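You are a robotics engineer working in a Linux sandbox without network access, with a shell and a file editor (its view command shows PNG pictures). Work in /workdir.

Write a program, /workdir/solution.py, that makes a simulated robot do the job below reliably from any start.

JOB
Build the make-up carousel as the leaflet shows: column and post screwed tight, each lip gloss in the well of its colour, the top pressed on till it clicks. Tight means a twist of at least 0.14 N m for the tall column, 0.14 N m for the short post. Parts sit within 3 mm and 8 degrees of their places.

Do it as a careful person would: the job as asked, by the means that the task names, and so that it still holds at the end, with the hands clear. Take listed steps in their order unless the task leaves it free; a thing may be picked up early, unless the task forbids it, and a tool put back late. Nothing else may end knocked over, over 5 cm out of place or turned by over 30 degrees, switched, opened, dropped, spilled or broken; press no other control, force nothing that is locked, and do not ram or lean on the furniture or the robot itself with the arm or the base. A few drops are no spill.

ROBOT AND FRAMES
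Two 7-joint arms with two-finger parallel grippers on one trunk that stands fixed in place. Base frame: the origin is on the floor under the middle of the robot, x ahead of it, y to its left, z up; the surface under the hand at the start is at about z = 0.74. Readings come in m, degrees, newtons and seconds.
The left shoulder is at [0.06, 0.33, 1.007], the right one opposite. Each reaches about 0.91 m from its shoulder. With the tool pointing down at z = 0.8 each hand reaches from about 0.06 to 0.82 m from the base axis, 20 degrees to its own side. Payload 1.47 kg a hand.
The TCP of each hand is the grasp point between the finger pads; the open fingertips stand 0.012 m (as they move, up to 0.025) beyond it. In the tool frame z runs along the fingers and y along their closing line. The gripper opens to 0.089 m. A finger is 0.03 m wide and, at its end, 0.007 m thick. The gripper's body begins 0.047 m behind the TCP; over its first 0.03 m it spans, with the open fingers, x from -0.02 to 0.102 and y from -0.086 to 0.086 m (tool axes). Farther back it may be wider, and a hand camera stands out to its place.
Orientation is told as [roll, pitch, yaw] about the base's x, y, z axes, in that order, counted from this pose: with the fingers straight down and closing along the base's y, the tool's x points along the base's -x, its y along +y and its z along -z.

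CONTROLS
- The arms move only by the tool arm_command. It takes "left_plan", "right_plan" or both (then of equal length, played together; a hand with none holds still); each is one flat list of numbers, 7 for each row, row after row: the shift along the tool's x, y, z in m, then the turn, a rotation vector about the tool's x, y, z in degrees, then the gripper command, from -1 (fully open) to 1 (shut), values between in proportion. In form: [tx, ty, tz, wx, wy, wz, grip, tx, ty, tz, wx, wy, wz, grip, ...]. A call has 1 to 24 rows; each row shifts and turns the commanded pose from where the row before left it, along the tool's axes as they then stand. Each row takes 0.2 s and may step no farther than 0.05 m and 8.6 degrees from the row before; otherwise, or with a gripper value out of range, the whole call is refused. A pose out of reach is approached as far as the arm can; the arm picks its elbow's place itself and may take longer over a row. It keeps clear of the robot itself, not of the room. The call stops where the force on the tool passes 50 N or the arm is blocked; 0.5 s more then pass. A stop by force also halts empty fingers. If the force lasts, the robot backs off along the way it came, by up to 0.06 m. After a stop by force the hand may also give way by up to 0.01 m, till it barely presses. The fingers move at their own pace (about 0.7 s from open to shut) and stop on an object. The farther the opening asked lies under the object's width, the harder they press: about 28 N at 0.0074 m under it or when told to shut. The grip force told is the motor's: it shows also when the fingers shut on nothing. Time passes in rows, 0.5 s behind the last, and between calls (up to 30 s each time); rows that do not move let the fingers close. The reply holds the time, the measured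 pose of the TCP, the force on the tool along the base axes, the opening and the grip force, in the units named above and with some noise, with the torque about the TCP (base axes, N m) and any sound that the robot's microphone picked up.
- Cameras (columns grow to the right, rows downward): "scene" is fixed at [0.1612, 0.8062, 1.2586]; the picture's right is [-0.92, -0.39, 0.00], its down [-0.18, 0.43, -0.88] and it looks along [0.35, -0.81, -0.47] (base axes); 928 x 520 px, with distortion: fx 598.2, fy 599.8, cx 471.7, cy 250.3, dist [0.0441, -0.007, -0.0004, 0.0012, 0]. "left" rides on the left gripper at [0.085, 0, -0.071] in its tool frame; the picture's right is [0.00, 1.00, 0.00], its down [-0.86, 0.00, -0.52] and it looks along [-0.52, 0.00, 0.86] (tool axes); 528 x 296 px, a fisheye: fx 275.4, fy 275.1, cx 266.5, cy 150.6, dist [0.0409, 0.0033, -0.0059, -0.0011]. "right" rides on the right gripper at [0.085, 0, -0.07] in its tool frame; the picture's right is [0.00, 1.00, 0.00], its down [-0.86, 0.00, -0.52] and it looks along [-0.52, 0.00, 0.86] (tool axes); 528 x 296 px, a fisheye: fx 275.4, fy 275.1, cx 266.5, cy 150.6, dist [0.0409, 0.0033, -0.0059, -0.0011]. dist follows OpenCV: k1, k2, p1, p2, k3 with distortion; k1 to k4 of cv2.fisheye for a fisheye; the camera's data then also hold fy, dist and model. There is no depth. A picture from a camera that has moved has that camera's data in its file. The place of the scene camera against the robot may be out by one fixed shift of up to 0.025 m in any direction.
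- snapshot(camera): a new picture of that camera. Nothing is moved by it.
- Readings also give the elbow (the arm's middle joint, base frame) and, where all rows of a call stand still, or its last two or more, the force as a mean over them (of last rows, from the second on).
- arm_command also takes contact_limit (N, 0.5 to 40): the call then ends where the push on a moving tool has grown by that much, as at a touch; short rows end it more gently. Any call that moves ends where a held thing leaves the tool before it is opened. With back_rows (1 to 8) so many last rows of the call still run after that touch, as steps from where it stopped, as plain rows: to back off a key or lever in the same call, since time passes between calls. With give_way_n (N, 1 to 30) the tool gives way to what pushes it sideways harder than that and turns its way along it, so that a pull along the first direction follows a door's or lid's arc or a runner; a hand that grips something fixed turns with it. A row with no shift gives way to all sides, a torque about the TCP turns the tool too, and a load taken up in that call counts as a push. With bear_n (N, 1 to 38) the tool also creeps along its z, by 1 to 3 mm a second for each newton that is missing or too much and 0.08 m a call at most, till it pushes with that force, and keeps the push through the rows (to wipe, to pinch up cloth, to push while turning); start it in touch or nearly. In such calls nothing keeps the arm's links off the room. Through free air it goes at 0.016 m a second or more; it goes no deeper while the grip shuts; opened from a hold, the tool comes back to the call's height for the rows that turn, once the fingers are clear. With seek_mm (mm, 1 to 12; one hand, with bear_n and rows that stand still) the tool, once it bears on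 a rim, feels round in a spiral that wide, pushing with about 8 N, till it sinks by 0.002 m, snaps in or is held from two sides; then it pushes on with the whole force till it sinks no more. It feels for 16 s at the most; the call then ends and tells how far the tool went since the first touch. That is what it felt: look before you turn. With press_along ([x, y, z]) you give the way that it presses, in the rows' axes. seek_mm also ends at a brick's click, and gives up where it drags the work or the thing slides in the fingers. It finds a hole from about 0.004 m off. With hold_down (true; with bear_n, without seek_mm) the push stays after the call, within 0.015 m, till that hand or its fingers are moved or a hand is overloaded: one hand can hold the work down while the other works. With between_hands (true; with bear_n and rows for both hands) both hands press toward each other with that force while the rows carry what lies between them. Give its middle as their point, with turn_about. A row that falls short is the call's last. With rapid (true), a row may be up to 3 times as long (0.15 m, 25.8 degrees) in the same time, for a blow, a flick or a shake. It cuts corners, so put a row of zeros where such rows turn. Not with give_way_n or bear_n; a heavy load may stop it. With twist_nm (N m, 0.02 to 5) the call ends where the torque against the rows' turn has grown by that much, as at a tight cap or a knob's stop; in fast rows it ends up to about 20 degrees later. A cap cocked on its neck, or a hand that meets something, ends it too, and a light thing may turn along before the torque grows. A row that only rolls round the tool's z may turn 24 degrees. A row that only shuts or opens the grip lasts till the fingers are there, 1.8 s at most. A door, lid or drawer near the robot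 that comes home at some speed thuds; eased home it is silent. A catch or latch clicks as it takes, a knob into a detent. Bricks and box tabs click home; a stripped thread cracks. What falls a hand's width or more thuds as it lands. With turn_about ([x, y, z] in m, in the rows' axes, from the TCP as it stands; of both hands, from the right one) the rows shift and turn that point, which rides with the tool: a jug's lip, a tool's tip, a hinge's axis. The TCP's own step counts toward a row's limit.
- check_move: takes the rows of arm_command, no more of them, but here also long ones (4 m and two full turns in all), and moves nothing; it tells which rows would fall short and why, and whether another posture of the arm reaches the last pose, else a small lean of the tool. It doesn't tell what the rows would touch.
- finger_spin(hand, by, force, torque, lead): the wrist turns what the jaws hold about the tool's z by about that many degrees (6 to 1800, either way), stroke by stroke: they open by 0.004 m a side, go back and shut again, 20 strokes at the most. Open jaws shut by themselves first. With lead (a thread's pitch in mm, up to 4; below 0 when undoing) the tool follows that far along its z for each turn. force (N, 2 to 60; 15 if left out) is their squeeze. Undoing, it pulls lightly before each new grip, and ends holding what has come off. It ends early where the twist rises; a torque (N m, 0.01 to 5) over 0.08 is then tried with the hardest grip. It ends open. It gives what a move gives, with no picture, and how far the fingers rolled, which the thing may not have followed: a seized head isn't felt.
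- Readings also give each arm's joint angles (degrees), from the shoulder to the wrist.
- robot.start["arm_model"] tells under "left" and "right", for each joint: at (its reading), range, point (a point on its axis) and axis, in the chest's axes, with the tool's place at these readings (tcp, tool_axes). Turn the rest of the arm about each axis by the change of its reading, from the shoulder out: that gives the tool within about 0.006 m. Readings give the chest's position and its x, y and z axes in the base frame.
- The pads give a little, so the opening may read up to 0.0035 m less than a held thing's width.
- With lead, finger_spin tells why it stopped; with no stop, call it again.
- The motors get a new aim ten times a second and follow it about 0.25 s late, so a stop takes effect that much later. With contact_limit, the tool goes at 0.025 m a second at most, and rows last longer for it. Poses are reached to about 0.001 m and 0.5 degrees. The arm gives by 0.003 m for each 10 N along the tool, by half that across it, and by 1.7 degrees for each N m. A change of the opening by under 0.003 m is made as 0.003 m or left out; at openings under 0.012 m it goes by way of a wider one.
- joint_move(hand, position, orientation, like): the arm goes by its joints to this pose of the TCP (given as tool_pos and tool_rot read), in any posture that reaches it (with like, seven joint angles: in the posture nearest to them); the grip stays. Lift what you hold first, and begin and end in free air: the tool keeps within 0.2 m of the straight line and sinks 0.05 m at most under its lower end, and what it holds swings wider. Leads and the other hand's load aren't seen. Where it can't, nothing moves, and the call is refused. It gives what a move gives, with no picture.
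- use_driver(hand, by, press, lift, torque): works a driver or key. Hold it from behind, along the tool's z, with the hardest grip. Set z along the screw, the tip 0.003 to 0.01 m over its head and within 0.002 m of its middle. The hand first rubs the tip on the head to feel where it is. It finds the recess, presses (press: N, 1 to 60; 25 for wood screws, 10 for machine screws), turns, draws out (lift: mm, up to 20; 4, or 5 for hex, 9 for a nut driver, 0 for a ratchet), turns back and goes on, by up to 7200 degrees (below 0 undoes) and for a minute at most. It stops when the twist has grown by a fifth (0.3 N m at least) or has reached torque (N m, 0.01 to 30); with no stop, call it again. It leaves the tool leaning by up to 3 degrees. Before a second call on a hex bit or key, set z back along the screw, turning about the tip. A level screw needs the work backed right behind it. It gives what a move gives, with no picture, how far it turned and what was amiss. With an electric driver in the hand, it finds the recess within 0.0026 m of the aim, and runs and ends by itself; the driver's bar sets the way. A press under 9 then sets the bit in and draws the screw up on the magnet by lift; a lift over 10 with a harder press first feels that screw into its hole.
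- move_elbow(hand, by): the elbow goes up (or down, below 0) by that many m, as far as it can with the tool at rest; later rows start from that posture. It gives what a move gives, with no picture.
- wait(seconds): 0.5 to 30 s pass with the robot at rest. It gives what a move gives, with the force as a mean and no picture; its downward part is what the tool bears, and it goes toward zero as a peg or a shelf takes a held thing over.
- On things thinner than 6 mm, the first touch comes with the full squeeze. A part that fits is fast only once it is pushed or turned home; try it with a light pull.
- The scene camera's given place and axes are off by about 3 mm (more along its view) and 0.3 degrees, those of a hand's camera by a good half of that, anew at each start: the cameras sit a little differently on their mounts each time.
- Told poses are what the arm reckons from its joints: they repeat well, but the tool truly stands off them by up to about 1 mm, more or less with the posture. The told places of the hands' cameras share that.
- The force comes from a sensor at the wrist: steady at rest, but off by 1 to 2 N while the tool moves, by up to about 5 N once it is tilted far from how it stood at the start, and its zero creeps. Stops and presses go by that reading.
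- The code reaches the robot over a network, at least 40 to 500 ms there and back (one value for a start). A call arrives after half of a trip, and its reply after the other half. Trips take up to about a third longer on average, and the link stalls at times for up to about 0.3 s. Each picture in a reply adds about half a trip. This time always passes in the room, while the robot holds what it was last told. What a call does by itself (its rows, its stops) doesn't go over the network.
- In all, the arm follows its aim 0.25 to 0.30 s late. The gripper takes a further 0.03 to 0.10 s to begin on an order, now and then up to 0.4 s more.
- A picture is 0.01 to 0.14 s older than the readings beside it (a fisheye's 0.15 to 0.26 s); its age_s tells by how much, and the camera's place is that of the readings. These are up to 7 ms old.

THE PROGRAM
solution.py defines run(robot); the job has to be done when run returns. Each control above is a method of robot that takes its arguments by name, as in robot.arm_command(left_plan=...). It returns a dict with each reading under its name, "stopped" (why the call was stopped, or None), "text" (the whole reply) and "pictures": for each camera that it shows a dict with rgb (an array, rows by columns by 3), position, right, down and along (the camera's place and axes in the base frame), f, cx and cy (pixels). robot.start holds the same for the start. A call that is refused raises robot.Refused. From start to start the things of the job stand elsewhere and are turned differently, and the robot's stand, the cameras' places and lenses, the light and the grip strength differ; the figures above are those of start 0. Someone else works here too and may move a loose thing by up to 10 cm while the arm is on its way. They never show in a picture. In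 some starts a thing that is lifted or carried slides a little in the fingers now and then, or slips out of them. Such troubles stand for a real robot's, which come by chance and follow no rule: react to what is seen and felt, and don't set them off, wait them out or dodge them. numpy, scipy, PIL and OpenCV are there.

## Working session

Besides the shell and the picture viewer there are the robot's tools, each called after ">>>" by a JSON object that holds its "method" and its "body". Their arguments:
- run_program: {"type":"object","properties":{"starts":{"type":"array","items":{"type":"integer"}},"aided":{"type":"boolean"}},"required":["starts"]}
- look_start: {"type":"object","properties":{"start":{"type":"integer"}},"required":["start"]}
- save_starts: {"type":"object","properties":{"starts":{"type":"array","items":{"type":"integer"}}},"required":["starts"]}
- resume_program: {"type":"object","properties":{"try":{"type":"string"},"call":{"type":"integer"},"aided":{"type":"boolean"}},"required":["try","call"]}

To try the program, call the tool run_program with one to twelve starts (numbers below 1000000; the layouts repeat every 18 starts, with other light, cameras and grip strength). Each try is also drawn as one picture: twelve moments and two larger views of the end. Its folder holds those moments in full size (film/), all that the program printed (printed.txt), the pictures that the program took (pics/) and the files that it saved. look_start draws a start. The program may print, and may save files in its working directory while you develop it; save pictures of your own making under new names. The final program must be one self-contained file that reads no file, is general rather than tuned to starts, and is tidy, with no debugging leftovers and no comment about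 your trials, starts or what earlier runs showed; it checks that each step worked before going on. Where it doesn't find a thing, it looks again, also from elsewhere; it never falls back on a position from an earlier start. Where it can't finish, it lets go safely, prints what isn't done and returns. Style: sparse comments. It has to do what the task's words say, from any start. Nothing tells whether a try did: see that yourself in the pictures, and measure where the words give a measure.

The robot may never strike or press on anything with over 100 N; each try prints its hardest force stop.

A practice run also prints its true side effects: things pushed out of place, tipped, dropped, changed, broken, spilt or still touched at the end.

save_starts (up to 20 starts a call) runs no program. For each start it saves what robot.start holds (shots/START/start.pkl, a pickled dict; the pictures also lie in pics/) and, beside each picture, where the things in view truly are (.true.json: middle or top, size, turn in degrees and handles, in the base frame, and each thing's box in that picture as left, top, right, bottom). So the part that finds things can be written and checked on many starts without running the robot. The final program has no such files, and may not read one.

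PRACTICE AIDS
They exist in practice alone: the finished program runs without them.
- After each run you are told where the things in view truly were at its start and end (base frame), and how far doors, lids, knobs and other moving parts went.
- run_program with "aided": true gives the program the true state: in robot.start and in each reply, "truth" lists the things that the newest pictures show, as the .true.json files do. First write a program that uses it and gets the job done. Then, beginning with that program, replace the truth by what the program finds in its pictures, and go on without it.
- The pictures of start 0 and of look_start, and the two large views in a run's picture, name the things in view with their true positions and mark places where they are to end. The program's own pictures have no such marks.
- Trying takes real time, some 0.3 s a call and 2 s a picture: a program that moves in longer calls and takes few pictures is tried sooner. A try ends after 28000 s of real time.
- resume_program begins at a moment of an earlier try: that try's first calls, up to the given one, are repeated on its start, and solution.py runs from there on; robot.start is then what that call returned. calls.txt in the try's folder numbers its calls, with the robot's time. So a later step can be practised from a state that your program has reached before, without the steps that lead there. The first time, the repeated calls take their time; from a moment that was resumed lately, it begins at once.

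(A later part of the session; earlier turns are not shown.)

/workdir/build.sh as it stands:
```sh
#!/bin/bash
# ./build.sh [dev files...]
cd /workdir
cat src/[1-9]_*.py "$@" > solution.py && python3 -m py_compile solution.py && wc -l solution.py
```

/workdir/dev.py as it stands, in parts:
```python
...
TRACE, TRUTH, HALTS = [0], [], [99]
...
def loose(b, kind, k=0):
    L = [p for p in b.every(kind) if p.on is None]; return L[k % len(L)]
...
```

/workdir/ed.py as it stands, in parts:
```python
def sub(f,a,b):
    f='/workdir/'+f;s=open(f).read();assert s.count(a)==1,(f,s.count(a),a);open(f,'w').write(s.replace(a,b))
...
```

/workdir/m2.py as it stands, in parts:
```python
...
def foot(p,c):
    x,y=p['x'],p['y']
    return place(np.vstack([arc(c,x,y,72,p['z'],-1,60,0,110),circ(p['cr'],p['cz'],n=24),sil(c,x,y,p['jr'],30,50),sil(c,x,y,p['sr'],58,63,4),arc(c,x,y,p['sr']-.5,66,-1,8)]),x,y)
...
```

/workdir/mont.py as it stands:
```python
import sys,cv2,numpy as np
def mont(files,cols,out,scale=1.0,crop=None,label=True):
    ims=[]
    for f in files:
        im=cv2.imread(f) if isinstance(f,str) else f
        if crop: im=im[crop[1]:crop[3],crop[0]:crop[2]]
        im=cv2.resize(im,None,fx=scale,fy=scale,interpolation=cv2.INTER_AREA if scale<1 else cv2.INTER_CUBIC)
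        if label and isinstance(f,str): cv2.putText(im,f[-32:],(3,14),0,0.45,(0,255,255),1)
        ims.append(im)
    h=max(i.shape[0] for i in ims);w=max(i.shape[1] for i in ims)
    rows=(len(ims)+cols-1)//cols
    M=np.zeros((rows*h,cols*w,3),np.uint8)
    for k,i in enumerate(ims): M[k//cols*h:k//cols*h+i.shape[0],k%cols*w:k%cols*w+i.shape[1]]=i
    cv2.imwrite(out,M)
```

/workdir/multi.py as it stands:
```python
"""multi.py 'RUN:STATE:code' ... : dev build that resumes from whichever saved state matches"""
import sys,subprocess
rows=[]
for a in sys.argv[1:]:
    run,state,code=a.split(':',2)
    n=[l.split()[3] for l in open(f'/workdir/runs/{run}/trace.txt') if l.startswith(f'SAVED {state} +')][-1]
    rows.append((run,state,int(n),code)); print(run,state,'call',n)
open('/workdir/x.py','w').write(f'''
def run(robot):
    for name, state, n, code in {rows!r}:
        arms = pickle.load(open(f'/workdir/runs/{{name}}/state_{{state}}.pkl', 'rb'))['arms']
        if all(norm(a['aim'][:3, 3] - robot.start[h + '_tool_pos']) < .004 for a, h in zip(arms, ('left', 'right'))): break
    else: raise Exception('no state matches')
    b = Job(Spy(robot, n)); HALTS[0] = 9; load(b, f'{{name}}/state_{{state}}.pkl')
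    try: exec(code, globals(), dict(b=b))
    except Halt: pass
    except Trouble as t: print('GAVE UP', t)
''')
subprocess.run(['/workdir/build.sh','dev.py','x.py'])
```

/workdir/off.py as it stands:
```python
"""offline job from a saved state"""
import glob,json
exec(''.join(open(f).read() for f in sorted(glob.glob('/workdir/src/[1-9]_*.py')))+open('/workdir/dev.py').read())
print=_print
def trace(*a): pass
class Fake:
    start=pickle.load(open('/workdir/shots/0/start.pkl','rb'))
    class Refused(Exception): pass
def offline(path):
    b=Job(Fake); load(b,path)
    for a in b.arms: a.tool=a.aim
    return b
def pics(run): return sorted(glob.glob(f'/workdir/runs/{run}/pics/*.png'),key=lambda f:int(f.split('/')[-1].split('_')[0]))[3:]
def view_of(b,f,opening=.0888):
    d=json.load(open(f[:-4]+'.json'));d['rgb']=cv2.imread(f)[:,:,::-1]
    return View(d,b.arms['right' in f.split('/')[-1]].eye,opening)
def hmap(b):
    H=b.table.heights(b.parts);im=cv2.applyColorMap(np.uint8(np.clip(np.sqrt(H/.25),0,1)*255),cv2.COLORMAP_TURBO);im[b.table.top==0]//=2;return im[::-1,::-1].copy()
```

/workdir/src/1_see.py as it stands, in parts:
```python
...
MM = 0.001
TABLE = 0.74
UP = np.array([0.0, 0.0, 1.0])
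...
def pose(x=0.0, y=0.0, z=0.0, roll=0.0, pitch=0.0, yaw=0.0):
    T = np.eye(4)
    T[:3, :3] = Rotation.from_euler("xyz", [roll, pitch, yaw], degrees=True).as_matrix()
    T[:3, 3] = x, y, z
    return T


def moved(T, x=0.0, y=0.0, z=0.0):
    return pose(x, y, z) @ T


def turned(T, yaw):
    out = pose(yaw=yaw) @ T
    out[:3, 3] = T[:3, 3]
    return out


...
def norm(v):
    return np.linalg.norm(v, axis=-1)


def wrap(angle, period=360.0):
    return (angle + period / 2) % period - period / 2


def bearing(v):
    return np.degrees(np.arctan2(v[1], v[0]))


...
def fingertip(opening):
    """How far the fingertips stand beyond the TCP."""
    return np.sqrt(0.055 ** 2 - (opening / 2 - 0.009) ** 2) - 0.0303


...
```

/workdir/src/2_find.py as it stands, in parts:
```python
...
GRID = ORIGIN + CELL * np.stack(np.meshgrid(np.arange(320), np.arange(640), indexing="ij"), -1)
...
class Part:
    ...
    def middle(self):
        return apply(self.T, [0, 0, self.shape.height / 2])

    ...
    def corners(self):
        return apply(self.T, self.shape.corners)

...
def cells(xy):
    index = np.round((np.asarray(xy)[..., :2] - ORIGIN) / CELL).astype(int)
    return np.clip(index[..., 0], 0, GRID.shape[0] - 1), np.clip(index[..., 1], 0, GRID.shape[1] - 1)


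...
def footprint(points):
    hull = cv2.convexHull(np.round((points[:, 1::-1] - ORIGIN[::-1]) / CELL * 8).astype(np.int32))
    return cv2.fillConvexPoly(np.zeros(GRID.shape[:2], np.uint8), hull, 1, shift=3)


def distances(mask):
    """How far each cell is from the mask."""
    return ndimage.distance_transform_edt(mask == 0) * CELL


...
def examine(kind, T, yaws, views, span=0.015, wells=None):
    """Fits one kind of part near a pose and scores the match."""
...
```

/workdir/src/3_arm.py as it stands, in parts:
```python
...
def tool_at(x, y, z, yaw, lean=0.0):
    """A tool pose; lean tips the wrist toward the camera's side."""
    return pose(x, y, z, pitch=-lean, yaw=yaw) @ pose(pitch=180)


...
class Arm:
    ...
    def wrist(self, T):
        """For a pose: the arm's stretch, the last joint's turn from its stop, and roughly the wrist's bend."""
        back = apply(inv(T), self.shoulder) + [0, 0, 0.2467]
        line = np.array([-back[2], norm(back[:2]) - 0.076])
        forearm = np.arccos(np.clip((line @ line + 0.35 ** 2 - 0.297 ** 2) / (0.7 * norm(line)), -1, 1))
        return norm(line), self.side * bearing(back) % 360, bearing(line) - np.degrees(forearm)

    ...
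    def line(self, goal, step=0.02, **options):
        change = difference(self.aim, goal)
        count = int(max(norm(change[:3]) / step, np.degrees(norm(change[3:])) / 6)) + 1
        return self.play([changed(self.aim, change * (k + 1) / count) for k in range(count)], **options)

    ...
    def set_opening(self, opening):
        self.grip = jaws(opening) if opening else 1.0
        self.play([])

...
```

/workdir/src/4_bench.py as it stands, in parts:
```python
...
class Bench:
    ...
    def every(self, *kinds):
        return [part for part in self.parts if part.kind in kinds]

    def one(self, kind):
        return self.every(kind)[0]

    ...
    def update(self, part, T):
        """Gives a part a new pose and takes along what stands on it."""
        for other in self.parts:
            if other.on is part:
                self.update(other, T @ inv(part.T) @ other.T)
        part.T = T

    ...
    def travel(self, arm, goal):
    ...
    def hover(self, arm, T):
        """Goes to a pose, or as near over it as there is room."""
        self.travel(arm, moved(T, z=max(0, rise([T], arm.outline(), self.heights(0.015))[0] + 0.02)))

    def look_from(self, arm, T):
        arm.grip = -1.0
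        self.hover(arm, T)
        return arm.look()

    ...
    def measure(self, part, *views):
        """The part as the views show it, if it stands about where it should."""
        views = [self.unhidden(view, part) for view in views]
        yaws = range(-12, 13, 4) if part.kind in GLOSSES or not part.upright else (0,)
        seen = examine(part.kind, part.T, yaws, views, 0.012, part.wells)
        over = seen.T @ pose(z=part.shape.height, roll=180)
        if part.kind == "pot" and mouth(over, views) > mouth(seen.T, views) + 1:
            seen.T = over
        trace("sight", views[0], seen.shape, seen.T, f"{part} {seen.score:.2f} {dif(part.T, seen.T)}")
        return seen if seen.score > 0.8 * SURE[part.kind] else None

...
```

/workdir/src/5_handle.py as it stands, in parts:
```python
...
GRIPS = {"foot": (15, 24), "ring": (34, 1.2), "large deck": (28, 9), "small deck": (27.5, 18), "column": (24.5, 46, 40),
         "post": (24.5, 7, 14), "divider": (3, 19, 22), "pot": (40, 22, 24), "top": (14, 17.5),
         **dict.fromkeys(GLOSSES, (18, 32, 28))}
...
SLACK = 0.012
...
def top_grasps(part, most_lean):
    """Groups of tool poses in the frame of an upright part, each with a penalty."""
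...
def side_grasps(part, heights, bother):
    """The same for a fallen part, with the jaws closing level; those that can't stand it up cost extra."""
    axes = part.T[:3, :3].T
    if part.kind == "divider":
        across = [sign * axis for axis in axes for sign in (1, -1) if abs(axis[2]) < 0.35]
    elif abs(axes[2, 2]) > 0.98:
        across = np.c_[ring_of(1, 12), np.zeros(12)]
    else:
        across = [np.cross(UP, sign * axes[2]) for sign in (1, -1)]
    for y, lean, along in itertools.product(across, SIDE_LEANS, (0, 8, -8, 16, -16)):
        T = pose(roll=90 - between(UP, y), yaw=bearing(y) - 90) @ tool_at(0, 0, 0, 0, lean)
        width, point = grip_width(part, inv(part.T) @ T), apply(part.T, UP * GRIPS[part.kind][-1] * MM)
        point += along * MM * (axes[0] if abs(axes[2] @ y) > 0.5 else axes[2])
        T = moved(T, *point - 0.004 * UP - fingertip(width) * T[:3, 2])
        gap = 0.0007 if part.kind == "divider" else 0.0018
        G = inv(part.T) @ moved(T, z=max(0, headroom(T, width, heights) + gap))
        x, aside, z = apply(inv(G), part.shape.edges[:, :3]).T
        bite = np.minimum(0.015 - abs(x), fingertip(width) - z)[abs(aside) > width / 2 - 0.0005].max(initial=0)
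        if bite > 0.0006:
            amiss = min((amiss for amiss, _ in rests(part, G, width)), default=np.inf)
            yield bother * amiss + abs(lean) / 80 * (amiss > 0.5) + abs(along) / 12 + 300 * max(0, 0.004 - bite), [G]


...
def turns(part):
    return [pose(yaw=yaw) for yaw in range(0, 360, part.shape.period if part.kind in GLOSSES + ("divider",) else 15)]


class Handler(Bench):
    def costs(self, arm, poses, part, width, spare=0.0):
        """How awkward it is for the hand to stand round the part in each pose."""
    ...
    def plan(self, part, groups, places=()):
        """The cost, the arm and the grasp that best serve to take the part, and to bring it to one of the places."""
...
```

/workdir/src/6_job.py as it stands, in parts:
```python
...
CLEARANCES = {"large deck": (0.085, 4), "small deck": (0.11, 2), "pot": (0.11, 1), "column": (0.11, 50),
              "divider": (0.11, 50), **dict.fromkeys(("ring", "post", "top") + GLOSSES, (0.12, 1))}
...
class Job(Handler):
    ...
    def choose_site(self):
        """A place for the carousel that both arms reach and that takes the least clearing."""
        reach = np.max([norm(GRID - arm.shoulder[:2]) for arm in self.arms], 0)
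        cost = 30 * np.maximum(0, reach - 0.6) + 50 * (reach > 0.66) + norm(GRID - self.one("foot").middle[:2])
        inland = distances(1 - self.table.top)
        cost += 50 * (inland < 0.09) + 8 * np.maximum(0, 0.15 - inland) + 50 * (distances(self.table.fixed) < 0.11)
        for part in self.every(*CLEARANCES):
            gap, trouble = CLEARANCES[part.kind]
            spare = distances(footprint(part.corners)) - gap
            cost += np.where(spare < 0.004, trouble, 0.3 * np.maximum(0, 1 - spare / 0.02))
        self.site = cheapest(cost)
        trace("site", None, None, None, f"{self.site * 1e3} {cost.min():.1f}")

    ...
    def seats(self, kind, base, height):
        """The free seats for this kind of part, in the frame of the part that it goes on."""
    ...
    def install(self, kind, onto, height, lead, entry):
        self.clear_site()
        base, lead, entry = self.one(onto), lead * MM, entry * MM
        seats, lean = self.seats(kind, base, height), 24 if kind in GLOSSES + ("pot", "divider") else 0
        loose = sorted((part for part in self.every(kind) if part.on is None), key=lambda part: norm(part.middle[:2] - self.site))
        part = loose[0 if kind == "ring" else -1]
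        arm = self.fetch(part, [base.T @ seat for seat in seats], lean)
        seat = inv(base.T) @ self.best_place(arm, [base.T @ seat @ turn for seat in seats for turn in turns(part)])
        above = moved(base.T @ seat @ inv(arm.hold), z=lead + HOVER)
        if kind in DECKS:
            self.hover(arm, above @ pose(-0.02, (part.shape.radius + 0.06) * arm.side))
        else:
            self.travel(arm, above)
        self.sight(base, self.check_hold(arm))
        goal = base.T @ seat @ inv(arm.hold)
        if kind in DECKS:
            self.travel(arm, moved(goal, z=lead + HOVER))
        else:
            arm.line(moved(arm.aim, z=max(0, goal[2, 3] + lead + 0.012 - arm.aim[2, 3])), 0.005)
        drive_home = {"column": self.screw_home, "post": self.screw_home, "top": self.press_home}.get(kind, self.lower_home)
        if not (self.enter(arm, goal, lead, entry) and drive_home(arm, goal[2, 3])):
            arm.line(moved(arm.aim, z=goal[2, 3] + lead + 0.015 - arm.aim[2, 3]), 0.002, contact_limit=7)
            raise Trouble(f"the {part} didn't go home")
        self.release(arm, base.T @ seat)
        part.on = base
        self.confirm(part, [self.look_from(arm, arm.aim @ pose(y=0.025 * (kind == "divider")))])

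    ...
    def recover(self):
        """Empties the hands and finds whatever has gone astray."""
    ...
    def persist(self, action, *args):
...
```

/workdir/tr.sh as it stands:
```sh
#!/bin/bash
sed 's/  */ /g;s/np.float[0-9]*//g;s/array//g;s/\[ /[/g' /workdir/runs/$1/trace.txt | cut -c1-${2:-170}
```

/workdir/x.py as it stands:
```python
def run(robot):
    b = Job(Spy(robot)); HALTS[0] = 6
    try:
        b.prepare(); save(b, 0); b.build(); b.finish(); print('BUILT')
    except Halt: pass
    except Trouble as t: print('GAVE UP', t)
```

```bash
cd /workdir; cat > t7.py <<'EOT'
exec(open('/workdir/off.py').read())
b=offline('039_start18/state_6.pkl'); base=b.one('large deck'); foot=b.one('foot')
p=[p for p in b.every('divider') if not p.on][0]
L=b.arms[0].shoulder[:2]; d=(foot.T[:2,3]-L)/norm(foot.T[:2,3]-L)
for q in b.parts:
    if not q.on and q.kind not in('foot','divider'): q.T=moved(q.T,x=2)
for reach in (.6,.615,.63,.64,.655):
    b.update(foot,moved(foot.T,*(L+d*reach-foot.T[:2,3])))
    row=[]
    for k in range(24):
        b.update(base,turned(base.T,15))
        row.append(min(9,b.plan(p,top_grasps(p,24),[base.T@s for s in b.seats('divider',base,3.6)])[0]))
    print(reach,np.array(row))
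EOT
python3 t7.py; cat t_site.py
```

```text
0.6 [1.1 1.1 1.1 1.1 1.1 1.1 2.  2.8 1.8 0.5 0.5 1.  1.  1.  1.  1.  1.  1.  1.1 1.2 1.1 1.1 1.1 1.1]
0.615 [1.1 1.1 1.1 1.1 1.1 1.1 2.  2.8 1.8 1.  1.  1.  1.  1.  1.  1.  1.1 1.3 1.4 1.5 1.4 1.3 1.1 1.1]
0.63 [1.1 1.1 1.1 1.1 1.1 1.1 2.  2.8 1.8 1.  1.  1.  1.  1.  1.  1.1 1.4 3.9 3.9 3.8 4.1 9.  1.4 1.1]
0.64 [1.1 1.1 1.1 1.1 1.1 1.1 2.  2.8 1.8 1.  1.  1.  1.  1.  1.  1.3 3.9 3.9 3.9 3.8 4.2 9.  9.  1.3]
0.655 [1.3 1.1 1.1 1.1 1.1 1.1 2.  2.8 1.8 1.  1.  1.  1.  1.  1.2 3.9 3.9 3.9 3.9 3.8 9.  9.  9.  9. ]
import pickle,sys
exec(open('src/1_see.py').read()+open('src/2_find.py').read())
maps=[]
for i in range(9):
    top,fixed,parts=pickle.load(open(f'v/world{i}.pkl','rb'))
    parts=[Part(k,T) for k,T in parts]
    gap=lambda m: ndimage.distance_transform_edt(1-m)*CELL
    reach=np.maximum(norm(GRID-[.06,.33]),norm(GRID-[.06,-.33]))
    ok=(gap(1-top)>.085)&(gap(np.uint8(fixed>0))>.11)&(reach<.66)
    cost=np.where(ok,20*np.maximum(0,reach-.6),np.inf)
    G={}
    for p in parts:
        if p.kind=='foot':continue
        g=gap(footprint(apply(p.T,p.shape.corners)));G[p]=g
        need={'large deck':.085,'pot':.11,'small deck':.11,'column':.11,'divider':.11}.get(p.kind,.12)
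        cost+=(g<need)*{'large deck':3,'small deck':2,'column':99,'divider':99}.get(p.kind,1)
        G[p]=g<need
    k=np.unravel_index(cost.argmin(),cost.shape)
    print(i,GRID[k].round(3),round(cost[k],2),round(reach[k],3),[p.kind for p in G if G[p][k]])
    tb=Table.__new__(Table);tb.fixed=fixed;H=tb.heights(parts)
    im=cv2.applyColorMap(np.uint8(np.clip(np.sqrt(H/.25),0,1)*255),cv2.COLORMAP_TURBO);im[top==0]//=2
    cv2.circle(im,(int(k[1]),int(k[0])),38,(255,255,255),1);maps.append(im[::-1,::-1][20:,50:-70].copy())
from mont import mont
mont(maps,3,'v/a.png')
```

```bash
cd /workdir; python3 - <<'EOT'
from ed import *
sub('src/6_job.py','''cost = 30 * np.maximum(0, reach - 0.6) + 50 * (reach > 0.66) + norm(GRID - self.one("foot").middle[:2])''',
'''cost = np.interp(reach, (0.6, 0.618, 0.625, 0.66, 0.67), (0, 0.5, 5, 7, 50)) + norm(GRID - self.one("foot").middle[:2])''')
sub('src/6_job.py','''            self.hover(arm, above @ pose(-0.02, (part.shape.radius + 0.06) * arm.side))''',
'''            aside = [above @ pose(-0.02, side * (part.shape.radius + 0.06)) for side in (1, -1)]
            self.hover(arm, min(aside, key=lambda T: arm.wrist(T)[0]))''')
sub('src/4_bench.py','''        seen = examine(part.kind, part.T, yaws, views, 0.012, part.wells)
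''','''        seen = max((examine(part.kind, part.T, yaws, views, span, part.wells) for span in (0.003, 0.012)),
                   key=lambda seen: seen.score)
''')
sub('src/5_handle.py','"divider": (3, 19, 22)','"divider": (3, 19, 29)')
sub('src/5_handle.py','''        point += along * MM * (axes[0] if abs(axes[2] @ y) > 0.5 else axes[2])
''','''        point += along * MM * (axes[0] if abs(axes[2] @ y) > 0.5 else axes[2]) + y * ((part.middle - point) @ y)
''')
EOT
cat > t8.py <<'EOT'
exec(open('/workdir/off.py').read())
for run in [f'035_start{s}' for s in range(8,14)]+[f'039_start{s}' for s in range(14,20)]+[f'028_start{s}' for s in (2,3,5,6,7)]+['027_start4']:
    b=offline(f'{run}/state_0.pkl'); old=b.site.copy()
    def trace(*a): global msg; msg=a[-1]
    b.choose_site()
    print(run,old*1e3,msg,[round(float(norm(b.site-a.shoulder[:2])),3) for a in b.arms],[p.kind for p in b.every(*CLEARANCES) if distances(footprint(p.corners))[cells(b.site)] < CLEARANCES[p.kind][0] - 0.006])
EOT
python3 t8.py
```

```text
035_start8 [487.5 -90. ] [487.5 -90. ] 0.0 [0.599, 0.49] []
035_start9 [ 440.  -132.5] [ 442.5 -132.5] 0.3 [0.6, 0.43] []
035_start10 [510.  -67.5] [510.  -67.5] 0.3 [0.6, 0.521] []
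035_start11 [517.5  57.5] [517.5  57.5] 0.1 [0.533, 0.6] []
035_start12 [465.   47.5] [465.   47.5] 1.0 [0.494, 0.554] []
035_start13 [542.5 -70. ] [522.5 -65. ] 1.7 [0.608, 0.533] ['ring']
039_start14 [ 480. -110.] [ 480. -110.] 0.7 [0.608, 0.474] []
039_start15 [ 470. -125.] [ 470. -125.] 1.1 [0.612, 0.458] []
039_start16 [ 462.5 -115. ] [ 462.5 -115. ] 0.6 [0.6, 0.456] []
039_start17 [505.  -97.5] [505.  -97.5] 0.9 [0.617, 0.502] []
039_start18 [570. -80.] [540. -55.] 2.1 [0.615, 0.553] ['post']
039_start19 [577.5   0. ] [577.5   0. ] 0.8 [0.614, 0.614] []
028_start2 [527.5 -75. ] [527.5 -72.5] 1.0 [0.617, 0.534] []
028_start3 [ 467.5 -110. ] [ 467.5 -110. ] 0.5 [0.6, 0.463] []
028_start5 [ 470.  -117.5] [ 470.  -117.5] 0.9 [0.607, 0.462] []
028_start6 [580.   0.] [580.   0.] 0.7 [0.616, 0.616] []
028_start7 [490.  -87.5] [490.  -87.5] 0.3 [0.599, 0.494] []
027_start4 [557.5 -27.5] [557.5 -27.5] 0.8 [0.613, 0.582] []
```

```bash
cd /workdir; cat >> dev.py <<'EOT'
def standtest(b, n=10):
    def release(arm, T, variant):
        part, arm.held = arm.held, None
        b.update(part, T)
        if arm.width < .01 and variant:
            arm.set_opening(.0065)
            arm.line(moved(arm.aim, z=.03), .003)
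        else: arm.set_opening(arm.width + SLACK)
        arm.line(moved(arm.aim, z=part.corners[:, 2].max() + 0.04 - arm.aim[2, 3]), 0.01)
    p = loose(b, 'divider', 0)
    for k in range(n):
        b.release = lambda arm, T: release(arm, T, k % 2)
        was = p.upright
        b.persist(b.shift, p, 8)
        arm = b.active; w = arm.width
        v = b.look_from(arm, tool_at(*p.middle[:2], TABLE + .11, 120 * arm.side))
        t = min((t for t in TRUTH if 'divider' in t['name']), key=lambda t: norm(np.array(t['centre']) - p.middle))
        up = t['centre'][2] > TABLE + .015
        print('STAND', k, 'variant', k % 2, 'width %.3f' % w, 'meant', p.upright, 'stands', up, (np.array(t['centre']) - p.middle) * 1e3)
        if up and k % 3 == 2:
            arm.grip = 1.; T = tool_at(*p.middle[:2], TABLE + .035 + fingertip(0), 0); T = turned(T, wrap(bearing(p.T[:, 0]) - 120 * arm.side, 180) + 120 * arm.side)
            b.travel(arm, moved(T @ pose(y=.025), z=.05)); arm.line(T @ pose(y=.025), .01); arm.line(T @ pose(y=-.005), .005); arm.line(moved(arm.aim, z=.05)); up = False
        if not up and p.upright: b.doubted.append(p); b.recover()
EOT
python3 multi.py '039_start15:3:standtest(b,12)' '039_start16:3:standtest(b,12)'
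```

```text
1746 solution.py
039_start15 3 call 149
039_start16 3 call 137
```

>>> {"method": "resume_program", "body": {"try": "039_start16", "call": 137, "aided": true}}

```text
start 16: the program ran to its end; ended at 1128 s after 367 calls; force stops 1, the hardest at 50 N; side effects: none; picture: runs/040_start16/film.png
truly, at the start (base frame, m): carousel foot middle [0.578, -0.13, 0.773], turned 0.0 degrees; bearing ring middle [0.708, -0.164, 0.744], turned 145.0 degrees; bearing ring middle [0.449, -0.151, 0.744], turned 118.0 degrees; divider middle [0.478, 0.28, 0.768], turned -90.0 degrees; brush pot middle [0.726, -0.234, 0.763], turned -138.0 degrees; divider middle [0.511, 0.28, 0.768], turned -90.0 degrees; brush pot middle [0.712, 0.176, 0.763], turned 128.0 degrees; divider middle [0.55, 0.28, 0.768], turned -90.0 degrees; brush pot middle [0.687, 0.264, 0.763], turned -64.0 degrees; divider middle [0.586, 0.28, 0.768], turned -90.0 degrees; brush pot middle [0.788, 0.297, 0.763], turned 61.0 degrees; lip gloss middle [0.703, -0.348, 0.771], turned -13.0 degrees; lip gloss middle [0.424, -0.369, 0.771], turned -57.0 degrees; lip gloss middle [0.502, -0.536, 0.771], turned -54.0 degrees; lip gloss middle [0.561, -0.014, 0.771], turned -62.0 degrees; large deck middle [0.536, 0.119, 0.754], turned -84.0 degrees
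truly, at the end (base frame, m): carousel foot middle [0.462, -0.114, 0.773], turned 20.0 degrees; bearing ring middle [0.708, -0.164, 0.744], turned 145.0 degrees; divider middle [0.478, 0.28, 0.768], turned -90.0 degrees; brush pot middle [0.726, -0.234, 0.763], turned -138.0 degrees; divider middle [0.511, 0.28, 0.768], turned -90.0 degrees; brush pot middle [0.712, 0.176, 0.763], turned 128.0 degrees; divider middle [0.55, 0.28, 0.768], turned -90.0 degrees; brush pot middle [0.687, 0.264, 0.763], turned -64.0 degrees; divider middle [0.454, 0.09, 0.741], turned 150.0 degrees; brush pot middle [0.788, 0.297, 0.763], turned 61.0 degrees; lip gloss middle [0.703, -0.348, 0.771], turned -13.0 degrees; lip gloss middle [0.424, -0.369, 0.771], turned -57.0 degrees; lip gloss middle [0.502, -0.536, 0.771], turned -54.0 degrees; lip gloss middle [0.561, -0.014, 0.771], turned -62.0 degrees; large deck middle [0.462, -0.114, 0.779], turned -131.0 degrees; small deck middle [0.576, -0.305, 0.754], turned 160.0 degrees
STAND 0 variant 0 width 0.003 meant True stands False [-19.   9. -21.]
Trying again: the divider isn't where it should be.
Trying again: the divider isn't where it should be.
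Trying again: the divider isn't where it should be.
Trying again: the divider isn't where it should be.
STAND 1 variant 1 width 0.054 meant True stands True [-1.5  0.   0. ]
STAND 2 variant 0 width 0.003 meant True stands False [-20. -14. -21.]
Trying again: the divider isn't where it should be.
STAND 3 variant 1 width 0.054 meant True stands False [ 11.5  18.5 -21. ]
Trying again: the divider isn't where it should be.
STAND 4 variant 0 width 0.055 meant False stands False [-0.5 -1.  -0.5]
STAND 5 variant 1 width 0.054 meant True stands False [-10.5 -20.  -21. ]
STAND 6 variant 0 width 0.054 meant True stands False [-18.5 -10.  -21. ]
STAND 7 variant 1 width 0.054 meant True stands True [ 0.5 -1.   0. ]
STAND 8 variant 0 width 0.003 meant True stands False [ 21.5   9.  -21. ]
STAND 9 variant 1 width 0.054 meant True stands False [-11.5 -19.  -21. ]
STAND 10 variant 0 width 0.054 meant True stands False [-21.5 -13.  -21. ]
STAND 11 variant 1 width 0.054 meant True stands False [ 11.5  17.5 -21. ]
```

```bash
cd /workdir; ./tr.sh 040_start16 170; grep -n 'force on the tool\|50 N\|passes' runs/040_start16/log.txt | cut -c1-420 | head
```

```text
1 sight divider 0.73 [0.4 -0.3 -0. -0. 2.9 -0.5]
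2 took left 0.0028 [-0.7 0. 0.6] [586.1 270.8 789.5 177.1 0. -90.5]
3 down True [-0.4 0. -0. 0. -0.1 -0. ] [0.3 0.2 0.8] [515. 175. 740. 0. 0. 60.]
STAND 0 variant 0 width 0.003 meant True stands False [-19. 9. -21.]
4 sight divider 0.72 [-0.2 -0.5 -0.1 -0. 3.2 -0.4]
5 sight divider 0.65 [-0.5 -0.3 -0. 0. -4.1 -0. ]
6 sight divider 0.72 [-0.3 0.2 0. -0. 3.3 -0.3]
7 spot divider [(0.87, ([514.8, 173.7, 741.5, 90. , 0. , -119.8]))]
8 sight divider 0.86 [-0.6 -1. 0. 0. -0. -0.1]
9 nogrip 0.0000
10 nopick False [1.9 -0.1 2.9 0. -0.1 -0.3]
Trying again: the divider isn't where it should be.
SAVED trouble10 + 172
11 sight divider 0.73 [-2.3 0.3 -0.2 0.1 3.2 1. ]
12 sight divider 0.64 [0. 0.1 0. 0. 0.1 0. ]
13 sight divider 0.76 [0.4 0.3 -0.2 -0. -0.6 -0.1]
14 spot divider [(0.94, ([521.4, 170.3, 741.5, 90. , 0. , -119.7]))]
15 sight divider 0.85 [-0.4 -0.8 0. 0. -0. 0.1]
16 nogrip 0.0000
17 nopick False [1.2 -0.4 2.6 -0. 0. -0.1]
Trying again: the divider isn't where it should be.
SAVED trouble17 + 188
18 sight divider 0.74 [2.4 0.1 0. -0. -3.2 -1.1]
19 sight divider 0.61 [0.3 0.1 0.1 0. -0.3 -0.1]
20 sight divider 0.74 [0.3 -0.6 -0.5 0. -0.3 0.5]
21 spot divider [(0.91, ([525.1, 168.6, 741.5, 90. , -0. , -120.1]))]
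22 sight divider 0.85 [-0.5 -1. 0. 0. -0. 0.1]
23 nogrip 0.0000
24 nopick False [1.1 -0.9 2.9 -0.1 -0.1 -0.2]
Trying again: the divider isn't where it should be.
SAVED trouble24 + 204
25 sight divider 0.75 [-0.5 -0.2 0. 0. 0.6 0.5]
26 sight divider 0.65 [0.6 -0.7 -0. -0. -0.9 0.4]
27 sight divider 0.73 [-0.4 0. -0.3 -0. 0.4 -0.2]
28 spot divider [(0.93, ([524.2, 168.9, 741.5, 90. , -0. , -120.3]))]
29 sight divider 0.86 [-0.3 -0.9 -0. 0. -0. -0. ]
30 nogrip 0.0000
31 nopick False [0.1 0.1 3.2 -0.1 -0.1 0.3]
Trying again: the divider isn't where it should be.
SAVED trouble31 + 221
32 sight divider 0.75 [0.5 0.2 0. -0. -0.5 -0.4]
33 sight divider 0.62 [0.9 0.3 -0.4 0.1 -1.1 -0.5]
34 sight divider 0.72 [0.2 0.1 -0. -0. -0.1 -0.1]
35 spot divider [(0.94, ([480.9, 194.5, 741.5, 90. , 0. , 60.3]))]
36 sight divider 0.80 [-3.1 1.8 -0. 0. 0. -0.1]
37 took left 0.0542 [-0.4 0.9 3.9] [514.2 175.3 766.7 179.8 38.2 -29.9]
38 down True [-1.1 0.3 -3.8 0.2 0.3 -0. ] [0.2 0.2 2.1] [447.5 185. 740. 0. 0. 150. ]
STAND 1 variant 1 width 0.054 meant True stands True [-1.5 0. 0. ]
39 sight divider 0.80 [-2.2 0.8 -0. 0.1 -0. 0. ]
40 took left 0.0028 [0.4 0.3 1. ] [453.9 180.7 783.3 179.7 0. -29.8]
41 down True [0.8 -0.1 -0.5 -0.1 0.2 -0.3] [0.2 0.2 1.4] [450. 180. 740. 0. 0. 120.]
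STAND 2 variant 0 width 0.003 meant True stands False [-20. -14. -21.]
42 sight divider 0.65 [-1.5 0.4 0.1 0. 2.1 -0.1]
43 sight divider 0.70 [-0.2 -0.1 -0.2 -0. 0.4 -0.4]
44 spot divider [(0.97, ([410.1, 155.2, 741.5, 90. , -0. , 119.8]))]
45 sight divider 1.00 [0.7 0.6 -0. -0. 0. -0. ]
46 nogrip 0.0000
47 nopick False [1.7 -0.5 2.9 0. -0. -0.2]
Trying again: the divider isn't where it should be.
SAVED trouble47 + 280
48 sight divider 0.72 [-0.2 -0.2 0. 0. 0.6 -0. ]
49 spot divider [(0.91, ([411.9, 149.9, 741.5, 90. , -0. , 119.2]))]
50 unwind left [-10.7 -6.2 1.6 102. 0. 84.2 -54.2]
51 sight divider 0.79 [-3. -1.9 -0. -0. 0. 0.5]
52 took left 0.0542 [0.5 -0.1 0.8] [445.9 168.9 767. 180. 38. 29.9]
53 down True [1.3 0.9 -3.8 0.2 -0.1 0. ] [0.6 -0.1 1.6] [442.5 152.5 740. 0. 0. 150. ]
STAND 3 variant 1 width 0.054 meant True stands False [11.5 18.5 -21. ]
54 spot divider [(0.96, ([442.9, 152.5, 741.5, 90. , 0. , 150.2]))]
55 sight divider 0.87 [-0.6 -0.7 -0. 0. -0. 0. ]
56 nogrip 0.0000
57 nopick False [0.9 -1. 4.4 -0.3 -0.5 0. ]
Trying again: the divider isn't where it should be.
SAVED trouble57 + 320
58 sight divider 0.66 [0. -0.3 0. -0. -0.1 0.3]
59 sight divider 0.68 [0.2 -0.1 -0. 0. -0.6 0.6]
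60 spot divider [(0.91, ([446.2, 151.7, 741.5, 90. , -0. , 149.9]))]
61 sight divider 0.79 [-0.5 -0.6 -0. 0. -0. -0.3]
62 took left 0.0549 [0.7 0.1 1.1] [460.6 176.2 762.3 -179.7 0. 59.9]
63 down True [-0.5 -0.1 0.2 -0. 0.1 0.1] [0.1 -0.1 1.4] [468.5 189.1 741.5 90. 0. -30. ]
STAND 4 variant 0 width 0.055 meant False stands False [-0.5 -1. -0.5]
64 sight divider 0.79 [-0.6 -0.5 -0. -0. 0. 0.1]
65 took left 0.0542 [0.3 0.2 1.2] [446.9 151.1 766.8 -180. 37.8 -119.8]
66 down True [0.3 -1.3 -0.1 0. 0.1 -0.1] [0.3 -0.1 1.5] [457.5 170. 740. 0. 0. 150. ]
STAND 5 variant 1 width 0.054 meant True stands False [-10.5 -20. -21. ]
67 sight divider 0.65 [-0.1 0. 0.1 -0. 0.3 0. ]
68 sight divider 0.66 [-0. 0.1 0. 0. 0.1 0.1]
69 spot divider [(0.94, ([457.7, 169.4, 741.5, 90. , -0. , -29.7]))]
70 sight divider 0.98 [-0.2 -0.5 -0. 0. -0. -0.1]
71 took left 0.0542 [0.4 0.1 1.3] [434.3 127.9 766.4 179.9 -51.7 60.4]
72 down True [0.2 0.9 0.9 0.3 0. 0.1] [0.5 0.1 1.3] [447.5 150. 740. 0. 0. -60. ]
STAND 6 variant 0 width 0.054 meant True stands False [-18.5 -10. -21. ]
73 spot divider [(0.91, ([409.5, 128.5, 741.5, 90. , 0. , 120.1]))]
74 unwind left [-12.1 -6.2 2.8 102. 0.4 84.2 -54.5]
75 sight divider 0.80 [0.7 0.2 -0. -0. 0. 0.3]
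76 took left 0.0542 [0.6 0. 1.1] [446.8 149.8 767. 180. 37.7 30.6]
77 down True [0.5 -0.9 0.5 0. -0. -0.2] [0.5 -0.3 1.5] [442.5 140. 740. 0. 0. 150. ]
STAND 7 variant 1 width 0.054 meant True stands True [0.5 -1. 0. ]
78 sight divider 0.83 [-1.1 -0.2 -0. -0.2 0.1 0.4]
79 took left 0.0028 [0.9 -0.2 0.8] [451.5 135.2 783.3 179.8 0.1 -29.5]
80 down True [1.4 -0.7 0.1 -0.2 0.1 0.3] [0.5 -0.2 0.8] [447.5 140. 740. 0. 0. 120. ]
STAND 8 variant 0 width 0.003 meant True stands False [21.5 9. -21. ]
81 spot divider [(0.9, ([449.6, 138.2, 741.5, 90. , -0. , 120.5]))]
82 sight divider 0.75 [0.4 0.3 -0. -0. 0. -0.1]
83 took left 0.0542 [1. -0.3 0.9] [486.2 159.3 766.7 180. 37.8 30.2]
84 down True [-0.2 0.3 0.1 -0.2 -0.2 0. ] [0.4 0.2 1.3] [447.5 105. 740. 0. 0. -30. ]
STAND 9 variant 1 width 0.054 meant True stands False [-11.5 -19. -21. ]
85 spot divider [(0.92, ([446.8, 105. , 741.5, 90. , 0. , -29.6]))]
86 sight divider 0.98 [-0.2 -0.3 -0. 0. -0. -0.1]
87 took left 0.0542 [0.5 -0.3 1.2] [424.4 63.8 765.7 179.6 -52.2 60.9]
88 down True [-0.1 -0.4 1.3 0. -0.3 -0.1] [0.8 -0.1 1.4] [442.5 85. 740. 0. 0. -60. ]
STAND 10 variant 0 width 0.054 meant True stands False [-21.5 -13. -21. ]
89 spot divider [(0.93, ([400.9, 61.1, 741.5, 90. , -0. , 119.8]))]
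90 unwind left [-12.5 -6.4 3.2 102.3 0.3 83.8 -54.1]
91 sight divider 0.74 [0.7 0.3 -0. 0. 0. -0.2]
92 took left 0.0542 [0.8 -0.3 1.2] [438.3 82.7 766.8 -179.8 37.9 29.6]
93 down True [0.4 -0.4 0.9 0.1 0.2 0. ] [0.1 -0.4 1.9] [442.5 72.5 740. 0. 0. 150. ]
STAND 11 variant 1 width 0.054 meant True stands False [11.5 17.5 -21. ]
94 spot divider [(0.94, ([442.1, 71.7, 741.5, 90. , -0. , 150. ]))]
16:153 arm_command {'left_plan': 14, 'contact_limit': 3} 387.1 [0.5096, 0.1664, 0.7835] [-0.1, -0.1, 60.0] [0.3, 0.2, 0.8] [-0.04, 0.05, 0.0] 0.0028 [18.3, 18.7, 1.7, 126.7, -1.1, 34.5, -99.2] stopped in row 11 (left hand): the force on the tool changed by as much as was asked; the commanded pose now lies on the row's line, as far along as the tool got
105:242 arm_command {'left_plan': 14, 'contact_limit': 3} 578.8 [0.4338, 0.1635, 0.7783] [-0.6, 51.8, -120.5] [0.2, 0.2, 2.1] [-0.19, 0.07, -0.01] 0.0542 [22.3, 25.9, 25.5, 129.1, -64.9, 71.6, 155.0] stopped in row 14 (left hand): the force on the tool changed by as much as was asked; the commanded pose now lies on the row's line, as far along as the tool got
123:260 arm_command {'left_plan': 13, 'contact_limit': 3} 608.6 [0.4558, 0.1712, 0.7828] [0.2, 0.0, 119.7] [0.2, 0.2, 1.4] [0.01, 0.05, 0.01] 0.0028 [-0.2, 12.1, 21.4, 137.8, -8.1, 31.3, -32.6] stopped in row 10 (left hand): the force on the tool changed by as much as was asked; the commanded pose now lies on the row's line, as far along as the tool got
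163:300 arm_command {'left_plan': 14, 'contact_limit': 3} 698.7 [0.431, 0.1313, 0.7787] [0.0, 52.2, -120.0] [0.6, -0.1, 1.6] [-0.14, 0.12, 0.06] 0.0542 [44.2, 26.5, 6.3, 125.0, -56.5, 67.8, 151.9] stopped in row 14 (left hand): the force on the tool changed by as much as was asked; the commanded pose now lies on the row's line, as far along as the tool got
181:318 arm_command {'left_plan': 1} 735.1 [0.4577, 0.1758, 0.7671] [0.5, 0.0, -119.8] [0.6, 0.0, 1.3] [0.01, 0.09, 0.01] 0.0 [7.7, 13.9, 12.9, 138.4, -6.4, 27.7, 86.0] stops so far: 1, the hardest at 50 N stopped in row 1 (left hand): the force on the tool passed its limit at 50 N (the readings are from after the stop); the commanded pose is now the measured one
182:319 arm_command {'left_plan': 1} 736.5 [0.4576, 0.176, 0.7666] [0.6, 0.0, -119.8] [0.2, 0.1, 0.9] [-0.02, 0.04, 0.01] 0.0665 [7.6, 14.0, 12.9, 138.6, -6.4, 27.4, 86.0] stops so far: 1, the hardest at 50 N
183:320 arm_command {'left_plan': 3} 737.7 [0.4564, 0.177, 0.8242] [0.3, -0.1, -119.9] [0.3, -0.3, 0.7] [0.04, 0.06, 0.0] 0.0665 [6.7, 5.0, 14.3, 137.5, -1.9, 37.4, 82.6] stops so far: 1, the hardest at 50 N
184:321 arm_command {'left_plan': 15} 741.3 [0.4549, 0.1745, 0.8664] [-0.1, 0.0, 138.9] [0.3, -0.1, 0.5] [0.02, 0.07, 0.01] 0.0886 [5.0, -0.3, 16.5, 135.2, -0.1, 45.0, -19.5] stops so far: 1, the hardest at 50 N
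185:322 arm_command {'left_plan': 17} 745.4 [0.4531, 0.1725, 0.9081] [-0.2, -0.3, 38.0] [0.7, 0.0, 0.7] [0.0, 0.13, 0.01] 0.0886 [8.2, -4.9, 13.5, 132.7, 1.3, 51.8, -121.2] stops so far: 1, the hardest at 50 N
186:323 arm_command {'left_plan': 3} 746.5 [0.4532, 0.1702, 0.91] [0.2, 0.0, 38.0] [0.4, 0.2, 0.7] [-0.04, 0.07, 0.02] 0.0886 [8.3, -4.6, 13.7, 131.8, 1.2, 52.8, -120.8] stops so far: 1, the hardest at 50 N
```

```bash
cd /workdir; cat > t7.py <<'EOT'
exec(open('/workdir/off.py').read())
b=offline('039_start16/state_6.pkl'); base=b.one('large deck'); foot=b.one('foot')
p=[p for p in b.every('divider') if not p.on][0]
for lean in (-64,-58,-52,-45,38,45,52):
  for h in (25,32):
    T=tool_at(0,0,0,90,lean); G=moved(T,*UP*h*MM-fingertip(.055)*T[:3,2])
    row=[]
    for k in range(24):
        b.update(base,turned(base.T,15))
        P=[base.T@s@t@G for s in b.seats('divider',base,3.6) for t in turns(p)]
        row.append(min(99,min(b.costs(a,P,p,.055,.008).min() for a in b.arms)))
    print(lean,h,np.array(row).round().astype(int))
EOT
python3 t7.py; grep -n "'left_plan': 1}" runs/040_start16/log.txt | cut -c1-200 | awk 'NR<30'
```

```text
-64 25 [99 99 99 99 99 99 99 99 99 99 99 99 99 99 99 99 99 99 99 99 99 99 99 99]
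-64 32 [99 99 99 99 99 99 99 99 99 99 99 99 99 99 99 99 99 99 99 99 99 99 99 99]
-58 25 [99 99 99 99 99 99 99 99 99 99 99 99 99 99 99 99 99 99 99 99 99 99 99 99]
-58 32 [99 99 99 99 99 99 99 99 99 99 99 99 99 99 99 99 99 99 99 99 99 99 99 99]
-52 25 [99 99 99 99 99 99 99 99 99 99 99 99 99 99 99 99 99 99 99 99 99 99 99 99]
-52 32 [ 1  3  1  1  2  1  3  4  3  2  2  2  1  1  1  1  1  1  2  3 99  1  1  2]
-45 25 [2 3 1 2 2 2 3 3 3 2 2 2 2 1 1 2 2 2 2 3 4 2 2 1]
-45 32 [2 3 1 2 2 2 3 3 2 2 2 2 2 1 1 2 2 2 2 3 4 2 2 1]
38 25 [ 8  8  8 99  8  8  8  8  8  8  8 99 99  8  8 99  8  8  3  8  8  8  8 99]
38 32 [ 8  8  8 99  8  8  4  8  8  8  8 99  8  8  8 99  8  8  3  8  8  8  8 99]
45 25 [ 2  2  1  2  2  2  2  2  2  2  2  2 99  3  1  2  2  2  2  2  2  2  2  1]
45 32 [ 2  2  1  2  2  2  2  2  2  2  2  2 99  3  1  2  2  2  2  2  2  2  2  1]
52 25 [99 99 99 99 99 99 99 99 99 99 99 99 99 99 99 99 99 99 99 99 99 99 99 99]
52 32 [ 1  2  1  1  2  1  2  2  2  1  2  2 99  3  1  1  1  1  2  3 99  1  1  2]
11:148 arm_command {'left_plan': 1} 376.6 [0.5861, 0.2708, 0.7895] [2.9, 0.0, 89.5] [-0.7, 0.0, 0.6] [0.01, -0.01, 0.02] 0.0028 [9.9, 27.1, -3.8, 111.2, 2.9, 44.6, -86.2]
17:154 arm_command {'left_plan': 1} 388.2 [0.5089, 0.1666, 0.7833] [-0.1, -0.1, 60.0] [0.0, 0.2, 0.6] [-0.03, 0.02, 0.0] 0.0147 [18.3, 18.5, 1.7, 127.0, -1.1, 34.4, -99.2]
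33:170 arm_command {'left_plan': 1} 420.1 [0.4964, 0.1837, 0.7673] [0.1, 0.1, -120.2] [-0.3, 0.2, 1.7] [-0.02, 0.03, -0.01] 0.0 [24.7, 18.5, -6.0, 130.9, 3.6, 30.7, 75.8] stopped in row 1 (left hand):
34:171 arm_command {'left_plan': 1} 421.3 [0.497, 0.1836, 0.7667] [0.1, 0.1, -120.2] [0.2, 0.0, 0.6] [0.0, 0.03, 0.0] 0.0553 [24.7, 18.6, -5.9, 130.8, 3.7, 30.7, 75.7]
49:186 arm_command {'left_plan': 1} 453.9 [0.5031, 0.18, 0.7668] [0.2, 0.1, -119.7] [-1.4, 1.1, 9.1] [-0.02, 0.11, 0.0] 0.0 [14.4, 19.5, 4.2, 129.3, -2.7, 31.1, 81.0]
50:187 arm_command {'left_plan': 1} 455.6 [0.503, 0.18, 0.7664] [0.0, 0.0, -119.7] [0.3, 0.3, 0.4] [-0.04, 0.05, -0.01] 0.0549 [14.4, 19.6, 4.2, 129.2, -2.7, 31.3, 81.0]
65:202 arm_command {'left_plan': 1} 488.5 [0.5067, 0.1778, 0.7668] [0.2, 0.1, -120.2] [-2.3, 1.2, 10.8] [0.02, 0.13, 0.0] 0.0 [7.7, 20.4, 10.8, 128.3, -7.2, 31.7, 83.8]
66:203 arm_command {'left_plan': 1} 490.8 [0.5066, 0.1777, 0.7667] [0.1, 0.0, -120.2] [0.2, 0.0, 0.4] [-0.01, 0.04, 0.0] 0.056 [7.7, 20.4, 10.8, 128.2, -7.1, 31.8, 83.7]
82:219 arm_command {'left_plan': 1} 524.6 [0.5048, 0.1793, 0.767] [0.1, 0.0, -120.0] [-0.6, 0.8, 6.1] [-0.07, 0.04, 0.0] 0.0 [-0.5, 20.9, 18.8, 128.6, -12.4, 32.1, 87.6]
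83:220 arm_command {'left_plan': 1} 526.2 [0.505, 0.1792, 0.767] [0.1, 0.0, -120.0] [0.3, 0.5, 0.8] [-0.07, 0.05, -0.01] 0.0556 [-0.5, 20.9, 18.7, 128.5, -12.4, 32.2, 87.6]
99:236 arm_command {'left_plan': 1} 563.0 [0.5142, 0.1753, 0.7667] [0.2, -38.2, 150.1] [-0.4, 0.9, 3.9] [-0.13, -0.07, 0.01] 0.0542 [-1.2, 54.3, 33.1, 78.8, -26.5, 94.1, 7.4]
106:243 arm_command {'left_plan': 1} 579.8 [0.4337, 0.1635, 0.7782] [-0.6, 51.8, -120.5] [0.1, 0.1, 1.5] [-0.16, 0.1, 0.01] 0.0655 [22.3, 25.9, 25.5, 129.1, -64.9, 71.6, 155.0]
117:254 arm_command {'left_plan': 1} 597.6 [0.4539, 0.1807, 0.7833] [0.3, 0.0, 150.2] [0.4, 0.3, 1.0] [-0.03, 0.06, 0.0] 0.0028 [0.4, 11.1, 19.7, 139.0, -6.8, 30.7, -4.3]
124:261 arm_command {'left_plan': 1} 609.7 [0.4558, 0.1711, 0.7828] [0.2, 0.0, 119.7] [0.0, 0.0, 0.9] [0.01, 0.0, 0.01] 0.0147 [-0.2, 12.2, 21.4, 137.8, -8.1, 31.3, -32.6]
141:278 arm_command {'left_plan': 1} 647.6 [0.4449, 0.1741, 0.7693] [-0.1, 52.1, 29.5] [0.0, 0.6, 7.2] [0.05, -0.03, -0.01] 0.0 [-30.9, 51.9, 44.4, 101.9, -0.6, 79.0, -136.3]
142:279 arm_command {'left_plan': 1} 649.2 [0.4454, 0.1741, 0.7695] [0.0, 52.0, 29.6] [0.0, 0.3, 1.0] [0.04, -0.11, 0.04] 0.0661 [-30.8, 51.8, 44.4, 101.9, -0.6, 79.0, -136.3]
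158:295 arm_command {'left_plan': 1} 685.2 [0.4459, 0.1689, 0.767] [0.0, -38.0, -150.1] [0.5, -0.1, 0.8] [0.07, 0.0, -0.02] 0.0542 [2.4, 31.1, 8.9, 112.7, 20.9, 67.9, 27.8]
164:301 arm_command {'left_plan': 1} 699.7 [0.4309, 0.1313, 0.7787] [0.0, 52.2, -120.1] [0.4, 0.1, 1.3] [-0.15, 0.13, 0.05] 0.0655 [44.3, 26.5, 6.3, 125.0, -56.5, 67.8, 151.9]
181:318 arm_command {'left_plan': 1} 735.1 [0.4577, 0.1758, 0.7671] [0.5, 0.0, -119.8] [0.6, 0.0, 1.3] [0.01, 0.09, 0.01] 0.0 [7.7, 13.9, 12.9, 138.4, -6.4, 27.7, 86.0] stops so far: 1, the hardest at
182:319 arm_command {'left_plan': 1} 736.5 [0.4576, 0.176, 0.7666] [0.6, 0.0, -119.8] [0.2, 0.1, 0.9] [-0.02, 0.04, 0.01] 0.0665 [7.6, 14.0, 12.9, 138.6, -6.4, 27.4, 86.0] stops so far: 1, the hardest
198:335 arm_command {'left_plan': 1} 769.9 [0.4606, 0.1762, 0.7623] [-0.3, 0.0, -120.1] [0.7, 0.1, 1.1] [-0.04, 0.13, 0.01] 0.0549 [-2.0, 16.2, 21.9, 137.1, -12.6, 28.7, 90.1] stops so far: 1, the har
205:342 arm_command {'left_plan': 1} 786.3 [0.4534, 0.1636, 0.7625] [0.1, 0.1, 60.1] [0.2, -0.2, 0.7] [0.03, 0.04, 0.02] 0.0655 [-18.5, 19.3, 39.3, 137.0, -24.4, 30.2, -79.3] stops so far: 1, the hard
215:352 arm_command {'left_plan': 1} 803.2 [0.4469, 0.1511, 0.7668] [0.0, -37.8, 60.2] [0.3, 0.2, 1.2] [-0.12, 0.08, 0.04] 0.0542 [1.9, 26.9, 40.1, 129.1, -65.5, 62.9, -30.2] stops so far: 1, the hard
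222:359 arm_command {'left_plan': 1} 819.8 [0.4451, 0.1468, 0.7828] [-0.1, 52.2, -120.2] [0.0, 0.1, 1.5] [-0.17, 0.09, 0.02] 0.0655 [22.5, 28.3, 26.6, 125.0, -64.9, 74.2, 154.2] stops so far: 1, the h
239:376 arm_command {'left_plan': 1} 856.9 [0.4343, 0.1279, 0.7664] [0.1, 51.7, -119.6] [0.4, 0.1, 1.3] [-0.14, 0.12, 0.06] 0.0542 [10.2, 38.2, 43.6, 121.8, -71.2, 84.2, 159.8] stops so far: 1, the ha
246:383 arm_command {'left_plan': 1} 871.4 [0.4693, 0.1633, 0.788] [-0.3, -38.2, -149.7] [0.5, 0.1, 0.7] [0.02, 0.0, 0.01] 0.0655 [-42.1, 56.6, 63.2, 106.3, -21.3, 73.2, 61.3] stops so far: 1, the har
264:401 arm_command {'left_plan': 1} 914.2 [0.4468, 0.1498, 0.767] [0.0, -37.7, -149.4] [0.6, 0.0, 1.1] [0.07, -0.01, -0.01] 0.0542 [2.6, 31.5, 11.0, 112.3, 21.3, 66.7, 30.3] stops so far: 1, the hard
270:407 arm_command {'left_plan': 1} 927.8 [0.43, 0.1172, 0.7827] [0.0, 52.3, -119.7] [0.4, 0.0, 1.0] [-0.1, 0.09, 0.08] 0.0655 [45.7, 27.4, 6.3, 122.5, -54.8, 69.5, 151.2] stops so far: 1, the hardes
281:418 arm_command {'left_plan': 1} 945.5 [0.4515, 0.1352, 0.7833] [0.2, -0.1, 150.5] [0.9, -0.2, 0.8] [0.04, 0.13, 0.02] 0.0028 [18.4, 12.9, 7.8, 135.6, -2.9, 31.8, -1.0] stops so far: 1, the hardes
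```

```bash
cd /workdir; python3 -c "
from mont import *
import glob
f=[glob.glob(f'runs/040_start16/o{n:03d}_*.png')[0] for n in (1,8,36,45,55,64)]
mont(f,2,'v/a.png',.6)"
```

```text
(no output)
```

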